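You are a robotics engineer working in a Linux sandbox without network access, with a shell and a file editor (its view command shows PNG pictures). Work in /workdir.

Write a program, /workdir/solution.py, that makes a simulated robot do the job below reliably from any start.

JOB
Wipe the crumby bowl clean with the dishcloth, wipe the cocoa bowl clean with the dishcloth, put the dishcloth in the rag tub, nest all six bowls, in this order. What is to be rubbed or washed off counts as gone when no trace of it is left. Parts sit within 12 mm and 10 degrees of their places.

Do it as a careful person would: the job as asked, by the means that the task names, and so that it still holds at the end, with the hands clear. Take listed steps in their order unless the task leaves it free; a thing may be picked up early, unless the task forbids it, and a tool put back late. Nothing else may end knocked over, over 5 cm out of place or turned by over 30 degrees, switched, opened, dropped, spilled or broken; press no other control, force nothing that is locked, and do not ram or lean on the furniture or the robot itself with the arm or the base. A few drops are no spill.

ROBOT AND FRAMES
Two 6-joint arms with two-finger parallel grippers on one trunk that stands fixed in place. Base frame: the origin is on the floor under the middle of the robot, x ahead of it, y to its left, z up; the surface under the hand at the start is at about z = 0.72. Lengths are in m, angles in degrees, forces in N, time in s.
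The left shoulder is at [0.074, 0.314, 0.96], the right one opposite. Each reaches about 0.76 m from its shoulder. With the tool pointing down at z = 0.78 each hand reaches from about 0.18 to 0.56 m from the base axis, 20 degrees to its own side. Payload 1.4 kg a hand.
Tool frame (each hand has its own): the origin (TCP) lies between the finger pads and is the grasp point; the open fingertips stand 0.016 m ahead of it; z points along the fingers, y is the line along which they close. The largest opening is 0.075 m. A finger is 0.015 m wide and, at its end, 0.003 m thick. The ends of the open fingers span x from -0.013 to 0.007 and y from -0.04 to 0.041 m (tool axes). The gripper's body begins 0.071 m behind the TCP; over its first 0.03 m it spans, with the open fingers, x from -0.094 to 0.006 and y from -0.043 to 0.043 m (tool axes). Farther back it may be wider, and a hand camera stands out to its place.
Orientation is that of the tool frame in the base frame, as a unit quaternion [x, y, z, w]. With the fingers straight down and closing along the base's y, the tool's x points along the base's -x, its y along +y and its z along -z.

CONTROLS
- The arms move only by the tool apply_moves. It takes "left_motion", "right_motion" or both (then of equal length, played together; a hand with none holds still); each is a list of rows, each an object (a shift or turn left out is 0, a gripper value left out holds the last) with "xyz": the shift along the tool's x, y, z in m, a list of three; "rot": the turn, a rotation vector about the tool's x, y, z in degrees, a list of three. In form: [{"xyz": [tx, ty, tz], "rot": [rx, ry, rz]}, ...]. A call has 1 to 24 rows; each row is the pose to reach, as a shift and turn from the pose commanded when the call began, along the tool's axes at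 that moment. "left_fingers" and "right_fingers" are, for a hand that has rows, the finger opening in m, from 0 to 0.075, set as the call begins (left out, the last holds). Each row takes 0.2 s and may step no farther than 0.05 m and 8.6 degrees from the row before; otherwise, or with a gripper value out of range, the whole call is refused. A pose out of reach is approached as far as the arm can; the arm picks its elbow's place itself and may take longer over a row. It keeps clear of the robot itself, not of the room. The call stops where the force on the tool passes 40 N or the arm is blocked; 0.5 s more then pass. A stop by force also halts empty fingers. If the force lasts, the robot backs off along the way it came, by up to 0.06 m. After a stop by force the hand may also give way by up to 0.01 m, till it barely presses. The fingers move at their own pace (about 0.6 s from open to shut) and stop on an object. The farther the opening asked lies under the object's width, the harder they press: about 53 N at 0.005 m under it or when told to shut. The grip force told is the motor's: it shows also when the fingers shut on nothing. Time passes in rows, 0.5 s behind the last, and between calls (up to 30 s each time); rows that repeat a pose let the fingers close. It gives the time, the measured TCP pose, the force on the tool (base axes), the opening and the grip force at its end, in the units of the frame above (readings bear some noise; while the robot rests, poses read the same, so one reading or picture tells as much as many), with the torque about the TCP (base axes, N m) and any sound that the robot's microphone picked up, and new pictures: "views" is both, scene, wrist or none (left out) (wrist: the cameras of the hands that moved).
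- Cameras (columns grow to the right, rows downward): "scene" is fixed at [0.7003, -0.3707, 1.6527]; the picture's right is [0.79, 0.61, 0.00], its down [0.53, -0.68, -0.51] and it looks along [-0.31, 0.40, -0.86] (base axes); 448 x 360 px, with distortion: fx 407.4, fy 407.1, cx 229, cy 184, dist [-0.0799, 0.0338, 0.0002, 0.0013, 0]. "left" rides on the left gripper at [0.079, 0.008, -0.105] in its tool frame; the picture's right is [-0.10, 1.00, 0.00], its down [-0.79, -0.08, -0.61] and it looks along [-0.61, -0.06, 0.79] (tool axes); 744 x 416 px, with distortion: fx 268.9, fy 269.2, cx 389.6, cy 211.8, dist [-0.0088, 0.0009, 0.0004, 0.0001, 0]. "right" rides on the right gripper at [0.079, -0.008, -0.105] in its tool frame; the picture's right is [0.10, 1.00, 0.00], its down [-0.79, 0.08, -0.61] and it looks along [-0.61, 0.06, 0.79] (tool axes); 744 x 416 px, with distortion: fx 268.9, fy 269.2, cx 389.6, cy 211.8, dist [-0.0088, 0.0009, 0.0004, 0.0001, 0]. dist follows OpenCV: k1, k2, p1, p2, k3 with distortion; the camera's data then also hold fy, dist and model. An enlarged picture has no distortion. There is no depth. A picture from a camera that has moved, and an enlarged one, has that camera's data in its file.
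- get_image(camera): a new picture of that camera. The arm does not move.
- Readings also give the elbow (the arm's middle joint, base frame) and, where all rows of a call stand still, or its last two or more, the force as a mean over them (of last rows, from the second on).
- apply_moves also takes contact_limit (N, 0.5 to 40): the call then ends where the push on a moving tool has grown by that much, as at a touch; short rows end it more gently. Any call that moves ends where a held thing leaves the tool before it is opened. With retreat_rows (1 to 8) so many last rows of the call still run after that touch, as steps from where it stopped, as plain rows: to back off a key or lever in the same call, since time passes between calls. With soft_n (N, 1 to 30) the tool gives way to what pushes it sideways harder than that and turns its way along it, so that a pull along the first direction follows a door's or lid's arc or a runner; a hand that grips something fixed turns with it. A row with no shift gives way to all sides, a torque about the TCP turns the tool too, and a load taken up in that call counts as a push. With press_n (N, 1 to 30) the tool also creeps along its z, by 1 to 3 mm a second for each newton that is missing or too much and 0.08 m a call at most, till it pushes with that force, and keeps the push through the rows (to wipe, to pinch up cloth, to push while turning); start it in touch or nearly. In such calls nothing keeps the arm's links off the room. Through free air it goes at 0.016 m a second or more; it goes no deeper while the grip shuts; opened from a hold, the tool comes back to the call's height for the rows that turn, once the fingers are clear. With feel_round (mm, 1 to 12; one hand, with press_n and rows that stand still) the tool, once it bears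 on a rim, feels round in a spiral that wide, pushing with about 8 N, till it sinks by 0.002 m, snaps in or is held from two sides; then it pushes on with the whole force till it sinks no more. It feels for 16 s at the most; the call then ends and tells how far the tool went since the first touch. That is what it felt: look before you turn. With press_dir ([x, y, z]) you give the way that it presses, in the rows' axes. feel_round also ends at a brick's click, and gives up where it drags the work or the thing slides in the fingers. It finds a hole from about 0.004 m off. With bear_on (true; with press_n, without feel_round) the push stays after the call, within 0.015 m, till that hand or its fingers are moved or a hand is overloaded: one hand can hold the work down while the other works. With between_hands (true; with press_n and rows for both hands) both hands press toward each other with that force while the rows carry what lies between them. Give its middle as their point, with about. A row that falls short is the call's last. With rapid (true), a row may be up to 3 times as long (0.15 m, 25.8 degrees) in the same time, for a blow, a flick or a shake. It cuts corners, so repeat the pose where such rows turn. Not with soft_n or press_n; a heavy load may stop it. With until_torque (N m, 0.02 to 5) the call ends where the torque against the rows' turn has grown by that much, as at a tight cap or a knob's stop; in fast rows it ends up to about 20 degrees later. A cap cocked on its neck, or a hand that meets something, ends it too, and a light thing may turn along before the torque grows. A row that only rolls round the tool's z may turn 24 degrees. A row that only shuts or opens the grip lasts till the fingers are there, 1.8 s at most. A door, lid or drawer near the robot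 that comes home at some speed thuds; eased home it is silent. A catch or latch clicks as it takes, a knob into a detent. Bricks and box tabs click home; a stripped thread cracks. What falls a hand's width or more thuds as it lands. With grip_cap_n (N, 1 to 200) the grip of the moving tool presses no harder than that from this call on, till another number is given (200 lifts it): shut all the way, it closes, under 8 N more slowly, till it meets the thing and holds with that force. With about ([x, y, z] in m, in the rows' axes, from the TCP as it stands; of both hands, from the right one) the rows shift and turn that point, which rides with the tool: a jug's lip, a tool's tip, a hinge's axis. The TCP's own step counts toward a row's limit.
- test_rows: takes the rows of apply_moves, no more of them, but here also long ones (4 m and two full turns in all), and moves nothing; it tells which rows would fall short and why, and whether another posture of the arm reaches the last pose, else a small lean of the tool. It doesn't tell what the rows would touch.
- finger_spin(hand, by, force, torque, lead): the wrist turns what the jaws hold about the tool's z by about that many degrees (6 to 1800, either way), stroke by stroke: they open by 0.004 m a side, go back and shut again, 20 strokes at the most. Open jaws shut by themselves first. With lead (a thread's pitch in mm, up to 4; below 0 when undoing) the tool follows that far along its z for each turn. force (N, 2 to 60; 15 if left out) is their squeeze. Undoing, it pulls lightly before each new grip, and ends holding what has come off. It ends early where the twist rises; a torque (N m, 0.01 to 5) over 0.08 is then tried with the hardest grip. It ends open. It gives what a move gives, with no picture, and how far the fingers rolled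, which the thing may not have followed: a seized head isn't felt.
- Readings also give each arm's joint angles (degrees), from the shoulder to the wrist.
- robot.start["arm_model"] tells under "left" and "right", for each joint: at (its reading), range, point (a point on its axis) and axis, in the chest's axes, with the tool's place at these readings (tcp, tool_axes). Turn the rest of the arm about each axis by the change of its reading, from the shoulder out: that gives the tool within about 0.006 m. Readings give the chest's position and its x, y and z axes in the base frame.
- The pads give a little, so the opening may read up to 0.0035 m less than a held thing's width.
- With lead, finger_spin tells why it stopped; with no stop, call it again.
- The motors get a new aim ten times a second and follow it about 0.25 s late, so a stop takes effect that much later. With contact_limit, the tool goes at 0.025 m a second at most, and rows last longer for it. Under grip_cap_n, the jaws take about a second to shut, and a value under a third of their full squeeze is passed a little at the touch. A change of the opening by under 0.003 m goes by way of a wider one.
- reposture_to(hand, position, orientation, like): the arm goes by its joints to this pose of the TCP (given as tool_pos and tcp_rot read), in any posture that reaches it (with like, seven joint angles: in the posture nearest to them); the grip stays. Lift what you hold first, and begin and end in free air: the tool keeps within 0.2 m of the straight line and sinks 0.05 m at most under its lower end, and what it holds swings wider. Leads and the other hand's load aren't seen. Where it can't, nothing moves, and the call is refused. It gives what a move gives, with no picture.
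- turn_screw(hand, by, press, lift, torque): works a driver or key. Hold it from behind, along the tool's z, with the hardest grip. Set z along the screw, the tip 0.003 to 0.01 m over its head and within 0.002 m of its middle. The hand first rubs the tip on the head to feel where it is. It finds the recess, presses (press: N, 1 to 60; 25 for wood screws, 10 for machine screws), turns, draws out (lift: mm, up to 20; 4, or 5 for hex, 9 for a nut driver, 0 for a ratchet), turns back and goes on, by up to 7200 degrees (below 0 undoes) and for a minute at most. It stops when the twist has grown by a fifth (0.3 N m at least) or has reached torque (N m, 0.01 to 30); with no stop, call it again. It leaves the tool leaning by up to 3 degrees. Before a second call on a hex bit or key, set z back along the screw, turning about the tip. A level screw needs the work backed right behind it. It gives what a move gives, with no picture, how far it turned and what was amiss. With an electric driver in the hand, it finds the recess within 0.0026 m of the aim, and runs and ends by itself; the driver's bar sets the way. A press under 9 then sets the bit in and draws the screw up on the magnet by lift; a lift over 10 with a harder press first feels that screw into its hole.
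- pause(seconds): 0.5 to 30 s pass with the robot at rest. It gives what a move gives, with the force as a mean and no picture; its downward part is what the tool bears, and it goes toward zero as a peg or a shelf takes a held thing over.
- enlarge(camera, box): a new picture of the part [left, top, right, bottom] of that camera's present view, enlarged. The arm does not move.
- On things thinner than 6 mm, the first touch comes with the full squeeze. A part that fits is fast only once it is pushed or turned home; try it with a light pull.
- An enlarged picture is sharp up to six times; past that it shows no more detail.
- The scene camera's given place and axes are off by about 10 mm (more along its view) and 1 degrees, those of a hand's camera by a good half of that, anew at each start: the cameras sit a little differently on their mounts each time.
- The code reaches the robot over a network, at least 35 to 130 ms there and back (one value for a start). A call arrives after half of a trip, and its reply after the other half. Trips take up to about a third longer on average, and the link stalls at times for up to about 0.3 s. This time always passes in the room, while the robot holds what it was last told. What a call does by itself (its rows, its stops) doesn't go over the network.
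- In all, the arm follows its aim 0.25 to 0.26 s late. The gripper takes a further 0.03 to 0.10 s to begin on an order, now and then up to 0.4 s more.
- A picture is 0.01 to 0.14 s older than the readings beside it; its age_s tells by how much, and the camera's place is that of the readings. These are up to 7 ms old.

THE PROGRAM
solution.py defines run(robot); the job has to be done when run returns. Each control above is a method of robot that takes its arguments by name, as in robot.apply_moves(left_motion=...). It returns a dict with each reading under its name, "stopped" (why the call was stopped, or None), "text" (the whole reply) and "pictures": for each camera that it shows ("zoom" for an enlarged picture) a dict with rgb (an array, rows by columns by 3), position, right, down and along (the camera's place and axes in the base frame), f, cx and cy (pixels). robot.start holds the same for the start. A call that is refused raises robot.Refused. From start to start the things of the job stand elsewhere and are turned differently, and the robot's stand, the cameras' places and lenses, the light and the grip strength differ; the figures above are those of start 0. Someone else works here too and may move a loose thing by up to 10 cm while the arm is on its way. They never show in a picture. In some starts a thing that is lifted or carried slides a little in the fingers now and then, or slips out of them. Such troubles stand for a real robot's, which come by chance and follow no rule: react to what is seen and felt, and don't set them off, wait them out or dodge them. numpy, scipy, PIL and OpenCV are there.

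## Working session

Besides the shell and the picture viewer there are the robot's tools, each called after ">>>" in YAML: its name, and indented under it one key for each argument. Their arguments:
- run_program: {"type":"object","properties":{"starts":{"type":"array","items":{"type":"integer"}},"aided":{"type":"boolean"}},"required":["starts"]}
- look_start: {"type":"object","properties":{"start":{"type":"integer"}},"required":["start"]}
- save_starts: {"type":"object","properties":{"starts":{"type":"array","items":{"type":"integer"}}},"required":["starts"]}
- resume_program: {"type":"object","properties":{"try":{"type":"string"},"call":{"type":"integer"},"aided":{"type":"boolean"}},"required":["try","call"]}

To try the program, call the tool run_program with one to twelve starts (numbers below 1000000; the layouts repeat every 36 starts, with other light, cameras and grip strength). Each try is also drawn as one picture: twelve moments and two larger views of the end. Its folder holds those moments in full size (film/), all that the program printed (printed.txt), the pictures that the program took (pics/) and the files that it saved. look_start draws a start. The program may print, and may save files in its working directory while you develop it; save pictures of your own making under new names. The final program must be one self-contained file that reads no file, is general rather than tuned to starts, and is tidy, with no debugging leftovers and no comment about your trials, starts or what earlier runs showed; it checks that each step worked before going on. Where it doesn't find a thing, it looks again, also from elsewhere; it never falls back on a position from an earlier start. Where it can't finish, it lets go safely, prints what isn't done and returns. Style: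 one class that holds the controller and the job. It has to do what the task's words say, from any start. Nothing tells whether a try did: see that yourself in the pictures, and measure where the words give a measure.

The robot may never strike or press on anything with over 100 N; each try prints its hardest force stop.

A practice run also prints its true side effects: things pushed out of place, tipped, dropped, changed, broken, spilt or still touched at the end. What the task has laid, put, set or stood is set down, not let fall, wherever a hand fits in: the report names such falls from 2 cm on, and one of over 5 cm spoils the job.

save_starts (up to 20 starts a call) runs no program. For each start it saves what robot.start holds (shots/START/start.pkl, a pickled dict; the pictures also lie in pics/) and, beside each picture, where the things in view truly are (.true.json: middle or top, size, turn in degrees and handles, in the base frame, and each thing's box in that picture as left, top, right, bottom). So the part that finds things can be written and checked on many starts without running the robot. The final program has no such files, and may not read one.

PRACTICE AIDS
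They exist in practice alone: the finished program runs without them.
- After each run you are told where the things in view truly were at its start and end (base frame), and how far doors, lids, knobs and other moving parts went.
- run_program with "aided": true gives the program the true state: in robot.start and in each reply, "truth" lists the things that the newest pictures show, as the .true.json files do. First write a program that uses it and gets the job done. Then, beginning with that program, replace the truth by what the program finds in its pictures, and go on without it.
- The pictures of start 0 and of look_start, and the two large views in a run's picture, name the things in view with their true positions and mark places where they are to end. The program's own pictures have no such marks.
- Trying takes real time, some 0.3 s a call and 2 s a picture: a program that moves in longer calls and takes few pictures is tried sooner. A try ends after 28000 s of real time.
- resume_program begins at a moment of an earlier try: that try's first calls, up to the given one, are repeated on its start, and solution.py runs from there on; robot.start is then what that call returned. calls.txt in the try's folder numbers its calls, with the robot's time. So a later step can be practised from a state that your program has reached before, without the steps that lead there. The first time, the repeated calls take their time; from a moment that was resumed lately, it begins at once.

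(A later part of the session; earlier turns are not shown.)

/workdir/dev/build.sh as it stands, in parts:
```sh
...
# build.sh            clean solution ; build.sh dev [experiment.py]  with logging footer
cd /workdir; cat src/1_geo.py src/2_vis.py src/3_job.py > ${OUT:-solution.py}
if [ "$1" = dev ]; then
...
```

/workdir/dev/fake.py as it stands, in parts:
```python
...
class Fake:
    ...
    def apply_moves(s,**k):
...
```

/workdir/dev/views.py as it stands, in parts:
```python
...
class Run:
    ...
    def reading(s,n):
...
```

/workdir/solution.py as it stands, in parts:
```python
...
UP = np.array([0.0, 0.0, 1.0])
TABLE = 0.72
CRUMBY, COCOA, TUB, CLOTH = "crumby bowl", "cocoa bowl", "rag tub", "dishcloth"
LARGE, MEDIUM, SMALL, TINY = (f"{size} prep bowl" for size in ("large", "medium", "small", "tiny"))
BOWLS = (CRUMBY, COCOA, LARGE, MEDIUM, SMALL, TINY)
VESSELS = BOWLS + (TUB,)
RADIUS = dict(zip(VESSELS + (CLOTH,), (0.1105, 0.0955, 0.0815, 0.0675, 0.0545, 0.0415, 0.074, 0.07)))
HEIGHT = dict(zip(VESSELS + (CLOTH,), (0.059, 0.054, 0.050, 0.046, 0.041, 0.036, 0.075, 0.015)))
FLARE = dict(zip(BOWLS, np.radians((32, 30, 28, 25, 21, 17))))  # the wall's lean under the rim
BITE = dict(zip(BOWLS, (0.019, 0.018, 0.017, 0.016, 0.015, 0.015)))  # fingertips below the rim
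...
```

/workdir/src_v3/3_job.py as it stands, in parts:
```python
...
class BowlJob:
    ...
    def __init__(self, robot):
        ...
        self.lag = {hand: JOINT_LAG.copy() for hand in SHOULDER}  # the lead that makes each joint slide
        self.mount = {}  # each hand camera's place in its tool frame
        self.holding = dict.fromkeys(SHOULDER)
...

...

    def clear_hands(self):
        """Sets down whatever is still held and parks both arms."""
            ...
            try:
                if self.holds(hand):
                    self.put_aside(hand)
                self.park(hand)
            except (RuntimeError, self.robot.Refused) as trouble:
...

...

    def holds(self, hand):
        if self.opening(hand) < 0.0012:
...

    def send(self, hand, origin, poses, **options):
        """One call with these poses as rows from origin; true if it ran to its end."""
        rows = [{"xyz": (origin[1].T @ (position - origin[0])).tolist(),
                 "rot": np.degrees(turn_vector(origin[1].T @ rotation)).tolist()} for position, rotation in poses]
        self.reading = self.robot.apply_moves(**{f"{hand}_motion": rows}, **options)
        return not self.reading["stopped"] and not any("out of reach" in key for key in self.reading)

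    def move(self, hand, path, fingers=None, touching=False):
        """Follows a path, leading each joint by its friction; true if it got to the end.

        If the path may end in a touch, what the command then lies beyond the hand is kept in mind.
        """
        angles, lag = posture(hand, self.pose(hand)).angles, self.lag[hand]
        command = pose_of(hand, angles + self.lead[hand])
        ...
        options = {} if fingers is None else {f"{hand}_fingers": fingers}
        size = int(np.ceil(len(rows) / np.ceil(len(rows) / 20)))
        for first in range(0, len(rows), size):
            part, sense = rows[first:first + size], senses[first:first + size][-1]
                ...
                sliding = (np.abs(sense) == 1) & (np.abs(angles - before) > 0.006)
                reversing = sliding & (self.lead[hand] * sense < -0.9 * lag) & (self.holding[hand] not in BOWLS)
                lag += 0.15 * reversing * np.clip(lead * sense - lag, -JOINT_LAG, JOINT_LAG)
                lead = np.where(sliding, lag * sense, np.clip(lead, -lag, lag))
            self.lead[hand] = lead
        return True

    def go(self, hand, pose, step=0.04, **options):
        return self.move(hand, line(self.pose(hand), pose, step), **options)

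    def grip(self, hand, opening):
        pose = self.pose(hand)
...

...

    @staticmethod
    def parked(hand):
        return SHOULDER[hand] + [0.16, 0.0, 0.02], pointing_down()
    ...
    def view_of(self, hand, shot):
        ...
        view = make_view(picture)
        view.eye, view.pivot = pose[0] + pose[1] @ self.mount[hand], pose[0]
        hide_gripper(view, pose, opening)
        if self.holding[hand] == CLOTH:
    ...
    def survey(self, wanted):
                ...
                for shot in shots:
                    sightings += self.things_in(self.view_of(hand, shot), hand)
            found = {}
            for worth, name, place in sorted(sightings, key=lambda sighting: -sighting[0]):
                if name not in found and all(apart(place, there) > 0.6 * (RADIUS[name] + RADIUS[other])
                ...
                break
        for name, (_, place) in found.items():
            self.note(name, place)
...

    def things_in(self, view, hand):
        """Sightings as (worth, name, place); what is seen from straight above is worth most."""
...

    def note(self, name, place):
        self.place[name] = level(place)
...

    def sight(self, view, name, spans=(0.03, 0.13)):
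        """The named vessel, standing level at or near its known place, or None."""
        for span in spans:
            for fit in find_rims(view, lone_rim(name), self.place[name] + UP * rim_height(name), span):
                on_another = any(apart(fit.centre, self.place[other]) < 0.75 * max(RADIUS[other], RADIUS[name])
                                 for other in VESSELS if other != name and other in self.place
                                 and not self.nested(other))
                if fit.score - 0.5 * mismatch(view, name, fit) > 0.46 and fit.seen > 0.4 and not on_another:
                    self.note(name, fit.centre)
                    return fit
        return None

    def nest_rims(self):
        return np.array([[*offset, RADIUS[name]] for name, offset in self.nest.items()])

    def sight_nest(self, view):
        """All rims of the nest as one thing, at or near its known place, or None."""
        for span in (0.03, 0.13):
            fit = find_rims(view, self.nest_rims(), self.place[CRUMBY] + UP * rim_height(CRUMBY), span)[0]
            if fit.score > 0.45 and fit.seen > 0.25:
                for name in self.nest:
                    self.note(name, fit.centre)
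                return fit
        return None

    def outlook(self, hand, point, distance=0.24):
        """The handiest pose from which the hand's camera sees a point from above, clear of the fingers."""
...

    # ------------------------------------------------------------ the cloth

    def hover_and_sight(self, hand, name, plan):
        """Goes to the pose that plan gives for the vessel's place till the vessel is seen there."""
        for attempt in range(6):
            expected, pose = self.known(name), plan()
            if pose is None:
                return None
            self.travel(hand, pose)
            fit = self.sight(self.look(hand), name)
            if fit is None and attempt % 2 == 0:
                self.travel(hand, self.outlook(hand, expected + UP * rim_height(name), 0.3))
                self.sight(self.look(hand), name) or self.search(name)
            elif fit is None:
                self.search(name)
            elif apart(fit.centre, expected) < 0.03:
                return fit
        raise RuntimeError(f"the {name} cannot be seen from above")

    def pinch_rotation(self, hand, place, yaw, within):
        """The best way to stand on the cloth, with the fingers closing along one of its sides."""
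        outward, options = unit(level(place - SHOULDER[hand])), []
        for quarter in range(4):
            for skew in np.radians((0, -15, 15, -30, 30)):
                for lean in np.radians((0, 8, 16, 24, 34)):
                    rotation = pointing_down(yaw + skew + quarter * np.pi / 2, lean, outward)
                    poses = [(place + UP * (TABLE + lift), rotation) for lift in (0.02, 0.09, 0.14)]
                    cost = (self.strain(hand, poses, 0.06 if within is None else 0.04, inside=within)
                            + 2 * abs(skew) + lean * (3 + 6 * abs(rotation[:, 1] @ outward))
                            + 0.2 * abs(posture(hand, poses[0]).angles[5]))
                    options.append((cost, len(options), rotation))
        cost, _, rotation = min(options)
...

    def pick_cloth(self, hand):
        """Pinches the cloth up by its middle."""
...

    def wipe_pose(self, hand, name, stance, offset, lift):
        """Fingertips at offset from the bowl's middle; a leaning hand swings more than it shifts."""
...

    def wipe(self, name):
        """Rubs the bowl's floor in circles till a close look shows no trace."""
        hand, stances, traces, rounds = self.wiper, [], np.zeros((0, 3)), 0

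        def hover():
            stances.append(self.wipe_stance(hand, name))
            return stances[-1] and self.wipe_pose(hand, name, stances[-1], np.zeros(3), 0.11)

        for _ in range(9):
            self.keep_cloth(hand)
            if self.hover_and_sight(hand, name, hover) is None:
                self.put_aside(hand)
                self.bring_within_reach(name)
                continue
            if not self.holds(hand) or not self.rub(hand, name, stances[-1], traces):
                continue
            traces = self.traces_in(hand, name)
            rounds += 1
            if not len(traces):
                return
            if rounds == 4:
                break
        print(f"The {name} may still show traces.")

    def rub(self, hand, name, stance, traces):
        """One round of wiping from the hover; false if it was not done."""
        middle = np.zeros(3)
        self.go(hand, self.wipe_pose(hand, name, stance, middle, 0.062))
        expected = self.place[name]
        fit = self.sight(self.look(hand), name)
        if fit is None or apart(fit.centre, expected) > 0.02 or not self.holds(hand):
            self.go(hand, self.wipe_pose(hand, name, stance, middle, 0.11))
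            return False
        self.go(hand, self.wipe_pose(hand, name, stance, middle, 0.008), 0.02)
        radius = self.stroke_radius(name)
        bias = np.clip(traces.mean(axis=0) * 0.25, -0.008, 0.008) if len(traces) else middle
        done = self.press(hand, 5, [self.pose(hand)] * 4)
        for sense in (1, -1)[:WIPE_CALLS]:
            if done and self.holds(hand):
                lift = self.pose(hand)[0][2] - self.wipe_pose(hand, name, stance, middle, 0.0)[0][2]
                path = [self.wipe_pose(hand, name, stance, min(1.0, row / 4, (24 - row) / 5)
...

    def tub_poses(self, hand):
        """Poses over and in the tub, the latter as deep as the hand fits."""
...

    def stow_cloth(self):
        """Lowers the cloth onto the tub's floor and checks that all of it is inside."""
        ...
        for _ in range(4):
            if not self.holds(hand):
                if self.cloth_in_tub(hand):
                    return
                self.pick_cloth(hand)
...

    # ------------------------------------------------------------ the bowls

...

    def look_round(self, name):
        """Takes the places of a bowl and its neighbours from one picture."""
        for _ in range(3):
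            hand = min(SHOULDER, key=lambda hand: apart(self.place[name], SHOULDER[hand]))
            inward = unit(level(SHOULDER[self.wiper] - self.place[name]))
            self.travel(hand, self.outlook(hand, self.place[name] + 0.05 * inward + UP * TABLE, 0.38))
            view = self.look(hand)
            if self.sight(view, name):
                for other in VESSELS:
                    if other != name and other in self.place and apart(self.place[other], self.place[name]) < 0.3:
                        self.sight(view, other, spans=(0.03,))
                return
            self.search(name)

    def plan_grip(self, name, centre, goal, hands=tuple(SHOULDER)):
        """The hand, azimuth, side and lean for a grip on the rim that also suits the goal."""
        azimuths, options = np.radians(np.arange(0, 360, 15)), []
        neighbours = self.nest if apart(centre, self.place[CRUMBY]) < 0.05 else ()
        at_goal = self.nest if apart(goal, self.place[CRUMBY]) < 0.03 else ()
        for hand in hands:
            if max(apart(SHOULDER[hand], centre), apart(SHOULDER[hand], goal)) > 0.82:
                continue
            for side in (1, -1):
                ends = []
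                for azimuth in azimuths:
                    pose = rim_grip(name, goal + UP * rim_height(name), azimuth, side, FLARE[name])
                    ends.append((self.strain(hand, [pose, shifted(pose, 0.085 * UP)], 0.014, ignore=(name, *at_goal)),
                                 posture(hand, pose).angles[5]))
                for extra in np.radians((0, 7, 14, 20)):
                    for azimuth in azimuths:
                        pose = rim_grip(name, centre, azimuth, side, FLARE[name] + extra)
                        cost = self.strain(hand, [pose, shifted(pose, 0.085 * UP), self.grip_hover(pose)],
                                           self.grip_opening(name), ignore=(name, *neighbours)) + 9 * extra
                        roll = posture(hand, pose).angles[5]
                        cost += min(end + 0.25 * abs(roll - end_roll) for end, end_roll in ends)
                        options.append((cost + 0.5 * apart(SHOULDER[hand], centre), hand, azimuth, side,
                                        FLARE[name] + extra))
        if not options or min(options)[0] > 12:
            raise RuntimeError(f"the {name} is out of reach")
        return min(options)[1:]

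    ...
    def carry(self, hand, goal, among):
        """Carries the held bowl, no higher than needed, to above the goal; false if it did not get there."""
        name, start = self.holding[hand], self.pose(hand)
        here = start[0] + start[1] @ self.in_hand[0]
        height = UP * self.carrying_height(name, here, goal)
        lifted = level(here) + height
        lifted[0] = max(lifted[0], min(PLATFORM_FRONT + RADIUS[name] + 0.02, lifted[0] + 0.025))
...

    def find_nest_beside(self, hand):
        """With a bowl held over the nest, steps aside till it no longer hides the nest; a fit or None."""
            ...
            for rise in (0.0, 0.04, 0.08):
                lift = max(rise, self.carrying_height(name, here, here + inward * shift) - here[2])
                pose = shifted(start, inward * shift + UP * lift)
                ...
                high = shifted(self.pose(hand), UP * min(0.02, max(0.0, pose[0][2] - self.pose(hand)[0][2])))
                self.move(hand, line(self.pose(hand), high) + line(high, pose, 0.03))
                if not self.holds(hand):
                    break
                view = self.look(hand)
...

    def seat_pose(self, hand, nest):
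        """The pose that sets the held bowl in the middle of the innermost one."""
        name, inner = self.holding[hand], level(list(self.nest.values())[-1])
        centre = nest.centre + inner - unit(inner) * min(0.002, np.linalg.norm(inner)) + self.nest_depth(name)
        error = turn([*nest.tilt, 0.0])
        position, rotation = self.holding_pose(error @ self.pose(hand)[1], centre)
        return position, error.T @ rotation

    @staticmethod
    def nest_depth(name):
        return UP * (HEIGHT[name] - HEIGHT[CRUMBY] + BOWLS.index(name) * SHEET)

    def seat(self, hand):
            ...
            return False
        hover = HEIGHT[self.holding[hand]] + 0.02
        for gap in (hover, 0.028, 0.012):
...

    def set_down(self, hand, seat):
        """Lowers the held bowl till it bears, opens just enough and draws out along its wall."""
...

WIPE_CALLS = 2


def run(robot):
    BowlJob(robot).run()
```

```bash
cd /workdir && python - <<'E'
p='src/3_job.py'; s=open(p).read()
def rep(a,b,cnt=1):
    global s
    assert s.count(a)>=1,a
    s=s.replace(a,b) if cnt==0 else s.replace(a,b,cnt)
def cut(a,b,new):
    global s
    i=s.index(a); j=s.index(b,i); s=s[:i]+new+s[j:]

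cut('''        self.mount = {}''','''    def clear_hands''','''        self.error = {hand: np.zeros(3) for hand in SHOULDER}  # rise and tilt of the table as the hand reads it
        self.mount = {}  # each hand camera's place in its tool frame
        self.holding = dict.fromkeys(SHOULDER)
        self.load = None  # the bowl last gripped and how it sits in the fingers
        self.place = {}
        self.table_corners = []
        self.side_limits = [-0.40, 0.40]
        self.nest = {CRUMBY: np.zeros(3)}  # nested bowls, each with its rim's offset from the outermost
        self.failed_grips = []
        self.wiper = None
        self.done = dict.fromkeys(self.STEPS, False)

    def run(self):
        try:
            self.survey(VESSELS + (CLOTH,))
            self.wiper = min(SHOULDER, key=lambda hand: sum(apart(SHOULDER[hand], self.known(name))
                                                            for name in (CLOTH, TUB, CRUMBY, COCOA)))
            for name in (CRUMBY, COCOA):
                self.bring_within_reach(name)
            actions = lambda: self.wipe(CRUMBY), lambda: self.wipe(COCOA), self.stow_cloth, self.nest_bowls
            for step, action in zip(self.STEPS, actions):
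                self.done[step] = action()
        except (RuntimeError, self.robot.Refused) as trouble:
            print(f"Stopped: {trouble}.")
        self.clear_hands()
        left = [step for step, done in self.done.items() if not done]
        print("Not done, or not seen to be done: " + "; ".join(left) + "." if left else "All steps are done.")

''')
rep('''                if self.holds(hand):
                    self.put_aside(hand)
                self.park(hand)''','''                if self.holding[hand]:
                    self.put_aside(hand)
                self.park(hand)''')
cut('''    def holds(self, hand):''','''    def move(''','''    def send(self, hand, origin, poses, **options):
        """One call with these poses as rows from origin; true if it ran to its end."""
        rows = [{"xyz": (origin[1].T @ (position - origin[0])).tolist(),
                 "rot": np.degrees(turn_vector(origin[1].T @ rotation)).tolist()} for position, rotation in poses]
        self.reading = self.robot.apply_moves(**{f"{hand}_motion": rows}, **options)
        name = self.holding[hand]
        if name:
            self.place[name] = level(self.pose(hand)[0] if name == CLOTH else self.held_centre(hand))
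            self.holding[hand] = name if self.opening(hand) > 0.0006 else None
        return not self.reading["stopped"] and not any("out of reach" in key for key in self.reading)

''')
rep('''        If the path may end in a touch, what the command then lies beyond the hand is kept in mind.
''','''        If the path may end in a touch, what the command then lies beyond the hand is kept in mind.
        A bowl is moved in short calls, and no farther once it slides in the fingers.
''')
rep('''        size = int(np.ceil(len(rows) / np.ceil(len(rows) / 20)))
''','''        loaded, width = self.holding[hand] in BOWLS, self.opening(hand)
        size = int(np.ceil(len(rows) / np.ceil(len(rows) / (8 if loaded else 20))))
''')
rep("& (self.holding[hand] not in BOWLS)","& (not loaded)")
rep('''            self.lead[hand] = lead
        return True
''','''            self.lead[hand] = lead
            if loaded and self.opening(hand) < width - 0.0006:
                return False
        return True
''')
rep('''    def grip(self, hand, opening):''','''    def settle(self, hand, pose, within=0.003):
        """Makes up for what friction left of a move."""
        for _ in range(2):
            if np.linalg.norm(self.pose(hand)[0] - pose[0]) > within:
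                self.go(hand, pose, 0.02)

    def grip(self, hand, opening):''')
rep('''        view.eye, view.pivot = pose[0] + pose[1] @ self.mount[hand], pose[0]
''','''        view.eye, view.pivot, view.error = pose[0] + pose[1] @ self.mount[hand], pose[0], self.error[hand]
''')
cut('''            found = {}
            for worth, name, place in sorted(sightings''','''        for name, (_, place) in found.items():''','''            found = self.tally(sightings)
            if all(name in found and found[name][0] > 0.5 for name in wanted):
                break
''')
rep('''self.things_in(self.view_of(hand, shot), hand)''','''self.things_in(self.view_of(hand, shot))''')
cut('''    def things_in(''','''    def note(''','''    def things_in(self, view):
        """Sightings as (worth, name, place); what is seen from straight above is worth most."""
        things = []
        for name, fit in find_vessels(view, [name for name in VESSELS if not self.nested(name)]).items():
            self.learn_error(view, name, fit)
            things.append((fit.score * min(1.0, 0.3 + fit.seen), name, fit.centre))
        cloth = None if CLOTH in self.holding.values() else find_cloth(view)
        if cloth:
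            things.append((min(1.0, cloth.area / 0.006) * (0.3 + 0.6 * cloth.whole), CLOTH, cloth.centre))
        return [(worth - 0.2 * apart(place, view.eye) / (view.eye[2] - TABLE), name, place)
                for worth, name, place in things]

    @staticmethod
    def tally(sightings):
        """Each thing's best place with the worth of all sightings there; two vessels never share a place."""
        ranked = [(sum(worth for worth, other, there in sightings if other == name and apart(place, there) < 0.06),
                   own, name, place) for own, name, place in sightings]
        found = {}
        for total, _, name, place in sorted(ranked, key=lambda entry: -entry[0] - entry[1]):
            if name not in found and all(apart(place, there) > 0.6 * (RADIUS[name] + RADIUS[other])
                                         for other, (_, there) in found.items() if CLOTH not in (name, other)):
                found[name] = total, place
        return found

    @staticmethod
    def learn_error(view, name, fit):
        """A rim is level and of known height, so a good fit tells how far the hand's readings are off."""
        if fit.score > 0.6 and fit.seen > 0.5:
            view.error += 0.4 * (np.r_[fit.centre[2] - rim_height(name), fit.tilt] - view.error)

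''')
cut('''    def sight(self''','''    def nest_rims''','''    def sight(self, view, name, spans=(0.03, 0.13)):
        """The named vessel, standing level at or near its known place, or None."""
        best, least = None, 0.47
        for span in spans:
            for fit in find_rims(view, lone_rim(name), self.place[name] + UP * rim_height(name), span):
                worth = fit.score + 0.1 * (apart(fit.centre, self.place[name]) < 0.012)
                on_another = any(apart(fit.centre, self.place[other]) < 0.75 * max(RADIUS[other], RADIUS[name])
                                 for other in VESSELS if other != name and other in self.place
                                 and not self.nested(other))
                if worth > least and fit.seen > 0.35 and not on_another and mismatch(view, name, fit) < 0.3:
                    best, least = fit, worth
            if least > 0.65:
                break
        if best:
            self.note(name, best.centre)
            self.learn_error(view, name, best)
        return best

    def sight_neighbours(self, view, name):
        for other in VESSELS:
            if other != name and other in self.place and apart(self.place[other], self.place[name]) < 0.32:
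                self.nested(other) or self.sight(view, other, spans=(0.03,))

''')
rep('''            if fit.score > 0.45 and fit.seen > 0.25:
                for name in self.nest:
                    self.note(name, fit.centre)
                return fit''','''            if fit.score > 0.45 and fit.seen > 0.25:
                for name in self.nest:
                    self.note(name, fit.centre)
                self.learn_error(view, CRUMBY, fit)
                return fit''')
cut('''    def outlook(''','''    # ------------------------------------------------------------ the cloth''','''    def outlook(self, hand, point, radius, distance=0.28, aside=0.0, afresh=False):
        """The handiest pose, with its cost, from which the hand's camera sees a circle from above.

        The circle shows over the fingers or, with aside, next to them. Afresh, the hand turns to a new side.
        """
        now, options = self.pose(hand), []
        outward = unit(level(point - SHOULDER[hand]))
        for yaw in np.radians(np.arange(-120, 121, 20)):
            for lean in np.radians((-24, -12, 0, 12, 24, 36)):
                rotation = pointing_down(np.arctan2(outward[1], outward[0]) + yaw, lean, outward)
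                sight_line = rotation @ unit(np.array([-(radius + 0.03) / distance, aside, 1.0]))
                pose = point - distance * sight_line - rotation @ self.mount[hand], rotation
                turning = np.linalg.norm(turn_vector(now[1].T @ rotation))
                cost = (self.strain(hand, [pose], self.opening(hand)) + 6 * (1 + sight_line[2]) + 0.4 * turning
                        + 4 * afresh * max(0.0, 1 - turning) + 100 * max(0, 0.85 - pose[0][2]))
                options.append((cost, len(options), pose))
        return min(options)[::2]

    def look_at(self, hand, name, margin=0.0, fingers=None, **manner):
        """A view from above of a thing's known place."""
        point = self.place[name] + UP * rim_height(name)
        self.travel(hand, self.outlook(hand, point, RADIUS[name] + margin, **manner)[1], fingers)
        return self.look(hand)

    def relocate(self, hand, name):
        """Looks again, from above and then from everywhere, for a vessel that is not where it was."""
        if not self.sight(self.look_at(hand, name, 0.03, distance=0.32), name):
            self.search(name)

    def nearest_hand(self, name):
        return min(SHOULDER, key=lambda hand: apart(self.place[name], SHOULDER[hand]))

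''')
cut('''    def hover_and_sight(''','''    def pinch_rotation''','''    def hover_and_sight(self, hand, name, plan):
        """Goes to the pose that plan gives for the vessel's place till the vessel is seen there."""
        for _ in range(6):
            expected, pose = self.known(name), plan()
            if pose is None:
                return None
            self.travel(hand, pose)
            fit = self.sight(self.look(hand), name)
            if fit is None:
                self.relocate(hand, name)
            elif apart(fit.centre, expected) < 0.03:
                return fit
        raise RuntimeError(f"the {name} cannot be seen from above")

    def pinch_spot(self, cloth):
        """The spot deepest in the cloth where it lies on the table or on a floor, and the vessel it is in."""
        options = []
        for step in np.ndindex(21, 21):
            spot = cloth.centre + 0.007 * level(np.array(step) - 10)
            depth = cv2.pointPolygonTest(cloth.edge, tuple((1000 * spot[:2]).tolist()), True) / 1000
            cost, within = apart(spot, cloth.centre) - 3 * min(depth, 0.025), None
            for name in set(VESSELS) & set(self.place):
                gap = apart(spot, self.place[name]) - RADIUS[name]
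                within = name if gap < 0 else within
                cost += 2 * max(0.0, min(0.035 - gap, gap + RADIUS[name] * (1 - FLOOR_SHARE) + 0.02))
            options.append((cost, len(options), spot, within))
        return min(options)[2:]

''')
cut('''    def pick_cloth(''','''    def wipe_pose''','''    def sight_cloth(self, view):
        self.sight_neighbours(view, CLOTH)
        cloth = find_cloth(view)
        if cloth:
            cloth.moved = apart(cloth.centre, self.place[CLOTH])
            self.note(CLOTH, cloth.centre)
        return cloth

    def pick_cloth(self, hand):
        """Pinches the cloth up by its middle, if it can be through all its layers."""
        pinches = 0
        for _ in range(10):
            self.known(CLOTH)
            cloth = self.sight_cloth(self.look_at(hand, CLOTH, fingers=0.06))
            if cloth is None:
                self.search(CLOTH)
            if cloth is None or (cloth.moved > 0.04 and cloth.whole < 0.97):
                continue
            spot, within = self.pinch_spot(cloth)
            rotation = self.pinch_rotation(hand, spot, cloth.yaw, within)
            self.travel(hand, (spot + UP * (TABLE + 0.12), rotation), 0.06 if within is None else 0.04)
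            cloth = self.sight_cloth(self.look(hand))
            if cloth is None or cloth.moved > 0.03:
                continue
            if cloth.whole > 0.9:
                spot = (spot + self.pinch_spot(cloth)[0]) / 2
            rotation = turn([*self.error[hand][1:], 0.0]).T @ rotation
            self.go(hand, (spot + UP * (TABLE + self.error[hand][0] + 0.032), rotation), 0.02)
            self.press(hand, 7 + min(pinches, 3) * 2, [self.pose(hand)] * 12)
            self.press(hand, 5 + min(pinches, 3) * 2, [self.pose(hand)] * 2, **{f"{hand}_fingers": 0.0})
            pinches += 1
            if self.opening(hand) > (0.003 if pinches < 3 else 0.001):
                self.holding[hand] = CLOTH
            else:
                self.grip(hand, 0.03)
            self.go(hand, (spot + UP * (TABLE + 0.15), rotation))
            if self.holding[hand]:
                return
        raise RuntimeError("the dishcloth cannot be picked up")

''')
cut('''    def wipe(self, name):''','''    def tub_poses''','''    def wipe(self, name):
        """Rubs the bowl's floor in circles till a close look shows no trace; true if it then shows none."""
        hand, stances, traces, rounds = self.wiper, [], [], 0

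        def hover():
            stances.append(self.wipe_stance(hand, name))
            return stances[-1] and self.wipe_pose(hand, name, stances[-1], np.zeros(3), 0.11)

        for _ in range(10):
            if not self.holding[hand]:
                self.pick_cloth(hand)
            if self.hover_and_sight(hand, name, hover) is None:
                self.put_aside(hand)
                self.bring_within_reach(name)
            elif self.holding[hand] and self.rub(hand, name, stances[-1], traces):
                traces, all_seen = self.traces_in(name, rounds)
                rounds += 1
                if (all_seen and not len(traces)) or rounds == 4:
                    return all_seen and not len(traces)
        raise RuntimeError(f"the {name} cannot be wiped")

    def rub(self, hand, name, stance, traces):
        """One round of wiping from the hover, drawn towards the traces; false if it was not done."""
        middle, expected = np.zeros(3), self.place[name]
        self.go(hand, self.wipe_pose(hand, name, stance, middle, 0.065))
        done = self.sight(self.look(hand), name) and apart(self.place[name], expected) < 0.02 and self.holding[hand]
        if done:
            self.go(hand, self.wipe_pose(hand, name, stance, middle, 0.008 + self.error[hand][0]), 0.02)
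            done = self.press(hand, 5, [self.pose(hand)] * 4)
        bias = np.clip(0.25 * np.mean(traces, axis=0), -0.008, 0.008) if len(traces) else middle
        for sense in (1, -1):
            if done and self.holding[hand]:
                lift = self.pose(hand)[0][2] - self.wipe_pose(hand, name, stance, middle, 0.0)[0][2]
                offsets = [min(1.0, row / 4, (24 - row) / 5)
                           * (bias + self.stroke_radius(name) * heading(sense * row * 0.7)) for row in range(1, 25)]
                done = self.press(hand, 5, [self.wipe_pose(hand, name, stance, offset, lift) for offset in offsets])
        hover = self.wipe_pose(hand, name, stance, middle, 0.11)
        self.go(hand, hover)
        self.settle(hand, hover, 0.012)
        return bool(done and self.holding[hand])

    def traces_in(self, name, rounds):
        """Where close looks find specks on the bowl's floor, and whether they saw all of it."""
        looks = [(self.wiper, -0.8), (self.wiper, 0.8), (OTHER[self.wiper], 0.0)]
        reach, unseen = RADIUS[name] * (FLOOR_SHARE + 0.15), True
        while looks:
            plans = [self.outlook(hand, self.place[name] + UP * TABLE, 0.7 * RADIUS[name], 0.28 + 0.01 * rounds, aside)
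                     for hand, aside in looks]
            index = int(np.argmin([cost + (1 - rounds) * (aside == 0) for (cost, _), (_, aside) in zip(plans, looks)]))
            (cost, pose), hand = plans[index], looks.pop(index)[0]
            if cost >= 10:
                continue
            self.travel(hand, pose)
            view = self.look(hand)
            fit = self.sight(view, name)
            if fit is None:
                continue
            pixels = project(view, tilted(fit.centre - UP * HEIGHT[name] + reach * ring(16), fit.tilt, view.pivot))
            size = view.rgb.shape[1::-1]
            box = np.r_[pixels.min(0).clip(0, size), pixels.max(0).clip(0, size)].astype(int)
            if min(box[2:] - box[:2]) < 30:
                continue
            picture = self.robot.enlarge(camera=hand, box=box.tolist())["pictures"]["zoom"]
            traces, hidden = find_traces(self.view_of(hand, (picture, self.pose(hand), self.opening(hand))), name, fit)
            unseen = unseen & hidden
            if len(traces) or unseen.mean() < 0.02:
                return traces, True
        return [], False

''')
cut('''    def stow_cloth(self):''','''    # ------------------------------------------------------------ the bowls''','''    def hoist_pose(self, hand, rotation):
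        """A pose high over the tub, from which even the unfolded cloth hangs clear of the rim."""
        outward, options = unit(level(self.place[TUB] - SHOULDER[hand])), []
        for lift in (0.3, 0.26, 0.22, 0.18, 0.14):
            for extra in np.radians((0, 10, 20, 30, 40)):
                leaning = turn(np.cross(outward, UP) * extra) @ rotation
                pose = self.place[TUB] + UP * (TABLE + lift) - FINGERTIP * leaning[:, 2], leaning
                options.append((self.strain(hand, [pose], 0.005) + 2 * extra - 25 * lift, len(options), pose))
        return min(options)[2]

    def stow_cloth(self):
        """Lowers the cloth onto the tub's floor; true once all of it is seen to be inside."""
        hand = self.wiper
        for _ in range(5):
            if not self.holding[hand]:
                if apart(self.place[CLOTH], self.place[TUB]) < RADIUS[TUB] and self.cloth_in_tub(hand):
                    return True
                self.pick_cloth(hand)
            self.hover_and_sight(hand, TUB, lambda: self.tub_poses(hand)[0])
            expected, (high, low) = self.place[TUB], self.tub_poses(hand)
            if self.holding[hand]:
                top = self.hoist_pose(hand, high[1])
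                self.move(hand, line(self.pose(hand), top) + [top] * 2 + line(top, high, 0.025))
                self.sight(self.look(hand), TUB)
            if self.holding[hand] and apart(self.place[TUB], expected) < 0.02:
                self.go(hand, shifted(low, self.place[TUB] - expected + UP * self.error[hand][0]), 0.02)
                self.let_go(hand, 0.028)
                self.go(hand, high, 0.03)
                if self.cloth_in_tub(hand):
                    return True
        if self.holding[hand]:
            raise RuntimeError("the dishcloth cannot be put in the rag tub")
        return False

    def let_go(self, hand, opening):
        self.grip(hand, opening)
        self.holding[hand] = None

    def cloth_in_tub(self, hand):
        """True if the cloth shows inside the tub's rim and nowhere round it."""
        for afresh in (False, True):
            view = self.look_at(hand, TUB, 0.02, 0.075, distance=0.25, afresh=afresh)
            fit = self.sight(view, TUB)
            if fit:
                mouth = np.zeros_like(view.clear)
                cv2.fillConvexPoly(mouth, project(view, fit.rim).astype(np.int32), 1)
                around = cv2.dilate(mouth, np.ones((61, 61))) - cv2.dilate(mouth, np.ones((7, 7)))
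                red = cloth_mask(view)
                if (red * mouth).sum() > 0.04 * mouth.sum() and (red * around).sum() < 0.01 * mouth.sum():
                    return True
        return False

''')
cut('''    def look_round(''','''    def find_nest_beside''','''    def look_round(self, name):
        """Takes the places of a bowl and its neighbours from one picture."""
        for _ in range(3):
            view = self.look_at(self.nearest_hand(name), name, 0.03, distance=0.33)
            if self.sight(view, name):
                return self.sight_neighbours(view, name)
            self.search(name)

    def plan_grip(self, name, centre, goal):
        """The hand, azimuth, side and lean for a grip on the rim that also suits the goal."""
        azimuths, options = np.radians(np.arange(0, 360, 15)), []
        at_goal = self.nest if apart(goal, self.place[CRUMBY]) < 0.03 else ()
        for hand in SHOULDER:
            if max(apart(SHOULDER[hand], centre), apart(SHOULDER[hand], goal)) > 0.82:
                continue
            for side in (1, -1):
                ends = []
                for azimuth in azimuths:
                    pose = rim_grip(name, goal + UP * rim_height(name), azimuth, side, FLARE[name])
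                    ends.append((self.strain(hand, [pose, shifted(pose, 0.095 * UP)], 0.014, ignore=(name, *at_goal)),
                                 posture(hand, pose).angles[5]))
                for extra in np.radians((0, 7, 14, 20)):
                    for azimuth in azimuths:
                        pose = rim_grip(name, centre, azimuth, side, FLARE[name] + extra)
                        cost = self.strain(hand, [pose, shifted(pose, 0.085 * UP), self.grip_hover(pose)],
                                           self.grip_opening(name), ignore=(name,)) + 9 * extra
                        roll = posture(hand, pose).angles[5]
                        cost += min(end + 0.25 * abs(roll - end_roll) for end, end_roll in ends)
                        dislike = sum(1.5 for failed in self.failed_grips
                                      if failed[:2] == (name, hand) and np.cos(failed[2] - azimuth) > 0.8)
                        if cost < 12:
                            options.append((cost + dislike + 0.5 * apart(SHOULDER[hand], centre),
                                            hand, azimuth, side, FLARE[name] + extra))
        if not options:
            raise RuntimeError(f"the {name} is out of reach")
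        return min(options)[1:]

    @staticmethod
    def grip_opening(name):
        return 0.032 if name == TINY else 0.038

    @staticmethod
    def grip_hover(pose):
        return shifted(backed(pose, 0.055), 0.05 * UP)

    def pick_bowl(self, name, goal):
        """Takes the bowl by its rim and lifts it clear; gives the hand, or None if it has to be tried again."""
        centre = self.known(name) + UP * rim_height(name)
        hand, azimuth, side, lean = self.plan_grip(name, centre, goal)
        grip = rim_grip(name, centre, azimuth, side, lean)
        self.travel(hand, self.grip_hover(grip), self.grip_opening(name))
        for stage, leeway in ((0.04, 0.04), (0.0, 0.014)):
            fit = self.sight(self.look(hand), name)
            if fit is None or apart(fit.centre, centre) > leeway:
                self.go(hand, self.grip_hover(grip))
                if fit is None:
                    self.failed_grips.append((name, hand, azimuth))
                    self.relocate(hand, name)
                return None
            centre = fit.centre
            position, rotation = rim_grip(name, centre, azimuth, side, lean)
            grip = position, turn([*fit.tilt, 0.0]).T @ rotation
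            self.go(hand, backed(grip, stage), 0.025 if stage else 0.012)
        self.settle(hand, grip)
        self.grip(hand, 0.0)
        grasp = np.array([PAD_MIDDLE, 0.0, FINGERTIP + 2 * BEAD - BITE[name], -side * FLARE[name], 0.0])
        self.holding[hand] = name
        self.load = SimpleNamespace(name=name, grasp=grasp, width=self.opening(hand), droop=0.0)
        away = sum(unit(level(centre - place)) * np.clip(RADIUS[name] + RADIUS[other] + 0.01 - apart(centre, place),
                                                         0.0, 0.015)
                   for other, place in self.place.items() if other not in (name, CLOTH) and not self.nested(other))
        clear = shifted(self.pose(hand), away + 0.004 * UP)
        self.move(hand, line(self.pose(hand), clear, 0.01) + line(clear, shifted(clear, 0.021 * UP), 0.01))
        if self.holding[hand]:
            self.sight_held(hand, self.look(hand))
        if self.secure(hand):
            return hand
        self.failed_grips.append((name, hand, azimuth))
        self.put_aside(hand)
        return None

    @property
    def in_hand(self):
        """Rim centre and upward axis of the held bowl in the tool frame."""
        centre, axes = held_bowl(self.load.name, self.load.grasp)
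        return centre, axes[:, 2]

    def held_centre(self, hand):
        position, rotation = self.pose(hand)
        return position + rotation @ self.in_hand[0]

    def sight_held(self, hand, view):
        """Measures how the bowl sits in the fingers, and hides it in the view.

        A narrower opening tells that it has slid, and is then looked for farther off.
        """
        load, (position, rotation) = self.load, self.pose(hand)
        slid = self.opening(hand) < load.width - 0.0005
        fit = find_held(view, (position, rotation), load.name, np.r_[PAD_MIDDLE, 0.0, load.grasp[2:]], 1 + 2 * slid)
        if fit.score > 0.45 and abs(abs(fit.state[3]) - FLARE[load.name]) < 0.3 and fit.state[2] < 0.009:
            load.grasp, load.width = fit.state, self.opening(hand)
        centre, axes = held_bowl(load.name, load.grasp)
        body = [ring(24) * RADIUS[load.name] * share - UP * HEIGHT[load.name] * depth
                for share, depth in ((1.0, 0.0), (0.82, 0.55), (FLOOR_SHARE + 0.04, 1.0))]
        hide(view, position + (centre + np.vstack(body) @ axes.T) @ rotation.T, margin=3)

    def secure(self, hand):
        """True if the bowl is still firmly held; one that may have swung down is reckoned to hang by its rim."""
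        load = self.load
        if self.holding[hand] and self.opening(hand) < load.width - 0.0005:
            self.sight_held(hand, self.look(hand))
        if self.opening(hand) < max(0.0032, load.width - 0.0012):
            load.droop, load.grasp[2] = 1.8 * RADIUS[load.name] - HEIGHT[load.name], 0.008
        return bool(self.holding[hand]) and not load.droop

    def holding_pose(self, rotation, centre):
        """The pose nearest this rotation that holds the bowl level with its rim's centre here."""
        rotation = turn(righting(rotation @ self.in_hand[1])) @ rotation
        return centre - rotation @ self.in_hand[0], rotation

    def carrying_height(self, hand, start, end):
        """The rim's height at which the held bowl safely clears what stands along this way."""
        name, way = self.load.name, [start + (end - start) * t for t in np.linspace(0, 1, 12)]
        beneath = [HEIGHT[other] for other, place in self.place.items() if other != name
                   and min(apart(point, place) for point in way) < RADIUS[name] + RADIUS[other] + 0.012]
        return rim_height(name) + self.error[hand][0] + max(beneath, default=0.0) + self.load.droop + 0.028

    def carry(self, hand, goal, among):
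        """Carries the held bowl, no higher than needed, to above the goal; false if it did not get there."""
        name, here = self.load.name, self.held_centre(hand)
        height = UP * self.carrying_height(hand, here, goal)
        lifted = level(here) + height
        lifted[0] = max(lifted[0], min(PLATFORM_FRONT + RADIUS[name] + 0.02, lifted[0] + 0.025))
        start = shifted(self.pose(hand), lifted - here)
        upright, options = righting(start[1] @ self.in_hand[1]), []
        for yaw in np.radians(np.arange(-195, 196, 15)):
            count = int(max(apart(here, goal) / 0.03, abs(yaw) / 0.11, np.linalg.norm(upright) / 0.06)) + 2
            shares = np.arange(1, count + 1) / count
            rotations = [turn(UP * yaw * t) @ turn(upright * t) @ start[1] for t in shares]
            path = [(lifted + (goal + height - lifted) * t - rotation @ self.in_hand[0], rotation)
                    for t, rotation in zip(shares, rotations)]
            seat = self.holding_pose(rotations[-1], goal + UP * rim_height(name))
            cost = (1.5 * self.strain(hand, [seat, path[-1], backed(seat, 0.05)], 0.014, ignore=among)
                    + 0.5 * self.strain(hand, path[::2], 0.006, ignore=among) + 0.2 * abs(yaw))
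            options.append((cost, yaw, path))
        return self.move(hand, line(self.pose(hand), start, 0.02) + min(options)[2])

    def transfer(self, name, spot=None):
        """Moves a bowl to a spot on the table or, without one, into the nest; true if it was set down there."""
        hand = self.pick_bowl(name, self.place[CRUMBY] if spot is None else spot)
        if hand is None:
            return False
        for _ in range(6):
            arrived = self.carry(hand, *((self.place[CRUMBY], self.nest) if spot is None else (spot, ())))
            if arrived and self.secure(hand):
                if spot is not None:
                    self.stand(hand, spot)
                if spot is not None or self.seat(hand):
                    return True
            if not self.secure(hand):
                break
        self.put_aside(hand)
        return False

''')
rep('''self.carrying_height(name, here, here + inward * shift)''','''self.carrying_height(hand, here, here + inward * shift)''')
rep('''        name, start = self.holding[hand], self.pose(hand)
        here, inward = start[0] + start[1] @ self.in_hand[0], unit(level(start[1] @ self.in_hand[0]))
        tries = []
''','''        name, start, here = self.load.name, self.pose(hand), self.held_centre(hand)
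        inward, tries = unit(level(here - start[0])), []
''')
rep('''                self.move(hand, line(self.pose(hand), high) + line(high, pose, 0.03))
                if not self.holds(hand):
                    break''','''                self.move(hand, line(self.pose(hand), high) + line(high, pose, 0.03))
                if not self.secure(hand):
                    break''')
cut('''    def seat_pose(''','''    @staticmethod
    def nest_depth''','''    def seat_pose(self, hand, nest):
        """The pose that sets the held bowl in the innermost one, tipped and shifted to leave the finger room."""
        name, inner = self.load.name, level(list(self.nest.values())[-1])
        error = turn([*nest.tilt, 0.0])
        _, rotation = self.holding_pose(error @ self.pose(hand)[1], nest.centre)
        inward, tip = unit(level(rotation @ self.in_hand[0])), 0.05
        rotation = turn(np.cross(UP, inward) * tip) @ rotation
        centre = (nest.centre + inner - unit(inner) * min(0.002, np.linalg.norm(inner)) + self.nest_depth(name)
                  + 0.004 * inward + UP * tip * FLOOR_SHARE * RADIUS[name])
        return centre - rotation @ self.in_hand[0], error.T @ rotation

''')
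rep('''hover = HEIGHT[self.holding[hand]] + 0.02''','''hover = HEIGHT[self.load.name] + 0.02''')
rep('''            if not self.holds(hand):
                return False
            view = self.look(hand)''','''            if not self.secure(hand):
                return False
            view = self.look(hand)''')
cut('''    def set_down(''','''WIPE_CALLS = 2''','''    def stand(self, hand, spot):
        """Sets the held bowl on the table; one that hangs by its rim is laid back as it comes down."""
        seat = self.holding_pose(self.pose(hand)[1], spot + UP * (rim_height(self.load.name) + self.error[hand][0]))
        if self.load.droop:
            self.go(hand, shifted(seat, UP * self.load.droop + 0.4 * level(spot - seat[0])), 0.02)
        self.set_down(hand, seat)

    def set_down(self, hand, seat):
        """Lowers the held bowl till it bears, opens just enough and draws out along its wall."""
        self.go(hand, shifted(seat, 0.005 * UP), 0.012)
        self.settle(hand, shifted(seat, 0.005 * UP), 0.012)
        for _ in range(6):
            before = self.pose(hand)[0][2]
            self.go(hand, (np.r_[seat[0][:2], before - 0.004], seat[1]), 0.003, touching=True)
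            if not self.holding[hand] or (before - self.pose(hand)[0][2] < 0.002 and before < seat[0][2] + 0.008):
                break
        rest = self.pose(hand)[0]
        self.let_go(hand, self.opening(hand) + 0.009)
        self.lead[hand] = np.clip(self.lead[hand], -self.lag[hand], self.lag[hand])
        clear = backed((rest, self.pose(hand)[1]), BITE[self.load.name] + 0.008)
        for _ in range(3):
            if self.move(hand, line(self.pose(hand), clear, 0.007) + line(clear, shifted(clear, 0.04 * UP), 0.02)):
                break

    def put_aside(self, hand):
        """Sets what the hand holds on the nearest free spot of the table, and lifts the hand clear."""
        name = self.holding[hand]
        if name is None:
            self.go(hand, shifted(self.pose(hand), 0.05 * UP))
            return
        here = self.place[name]
        spots = [spot for spot, _ in self.free_spots(name) if 0.22 < apart(spot, SHOULDER[hand]) < 0.6]
        spot = here if self.elbow_room(name, here) > 0 else min(spots, key=lambda spot: apart(spot, here), default=here)
        if name == CLOTH:
            rotation = self.pinch_rotation(hand, spot, 0.0, None)
            self.travel(hand, (spot + UP * (TABLE + 0.15), rotation))
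            self.go(hand, (spot + UP * (TABLE + 0.028), rotation), 0.03)
            self.let_go(hand, 0.05)
            self.go(hand, (spot + UP * (TABLE + 0.13), rotation))
            return
        for _ in range(3):
            if not self.holding[hand] or apart(spot, self.place[name]) < 0.005 or self.carry(hand, spot, ()):
                break
        self.stand(hand, spot) if self.holding[hand] else self.put_aside(hand)

    def sits_in_nest(self, name):
        """Looks into the nest from above; takes the bowl in if its rim lies level inside the innermost."""
        hand = min(SHOULDER, key=lambda hand: apart(self.pose(hand)[0], self.place[CRUMBY]))
        for attempt in range(3):
            view = self.look_at(hand, CRUMBY, -0.01, 0.075, distance=0.26 + 0.02 * attempt, afresh=attempt > 0)
            nest = self.sight_nest(view)
            if nest is None:
                self.search(CRUMBY)
                continue
            inner = np.zeros(3)
            for other in [*self.nest, name][1:]:
                near = nest.centre + level(inner) + self.nest_depth(other)
                fit = find_rims(view, lone_rim(other), near, 0.009, (0.002, 0.008), np.r_[0.0, nest.tilt], count=2)[0]
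                if fit.score > 0.42 and apart(fit.centre, near) < 0.0125:
                    self.nest[other] = level(fit.centre - nest.centre) + self.nest_depth(other)
                inner = self.nest.get(other)
            if name in self.nest:
                self.place[name] = self.place[CRUMBY]
                return True
        self.search(name)
        return False

    def nest_bowls(self):
        """Puts each bowl into the next larger one."""
        for name in BOWLS[1:]:
            for _ in range(8):
                seated = self.transfer(name)
                if (seated or apart(self.place[name], self.place[CRUMBY]) < RADIUS[CRUMBY]) and self.sits_in_nest(name):
                    break
            else:
                raise RuntimeError(f"the {name} does not sit in the nest")
        return True


''')
rep('''WIPE_CALLS = 2


''','')
open(p,'w').write(s)
E
grep -n "holds(\|cloth_moved\|keep_cloth\|self.grasp\|check_nest\|read_nest\|steps_done\|outlook(" src/3_job.py; dev/build.sh && wc -l solution.py && awk 'length>120' solution.py; python -m pyflakes solution.py 2>/dev/null
```

```text
345:    def outlook(self, hand, point, radius, distance=0.28, aside=0.0, afresh=False):
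366:        self.travel(hand, self.outlook(hand, point, RADIUS[name] + margin, **manner)[1], fingers)
536:            plans = [self.outlook(hand, self.place[name] + UP * TABLE, 0.7 * RADIUS[name], 0.28 + 0.01 * rounds, aside)
1516 solution.py
        scores[index, framed[index]] = rough_match(view, edges, tilted(row + circles, tilt, row if loose else view.pivot))
                     if 0.28 < apart(spot, SHOULDER[self.wiper]) < 0.585 and spot[0] > 0.27 and apart(spot, here) > 0.02]
```

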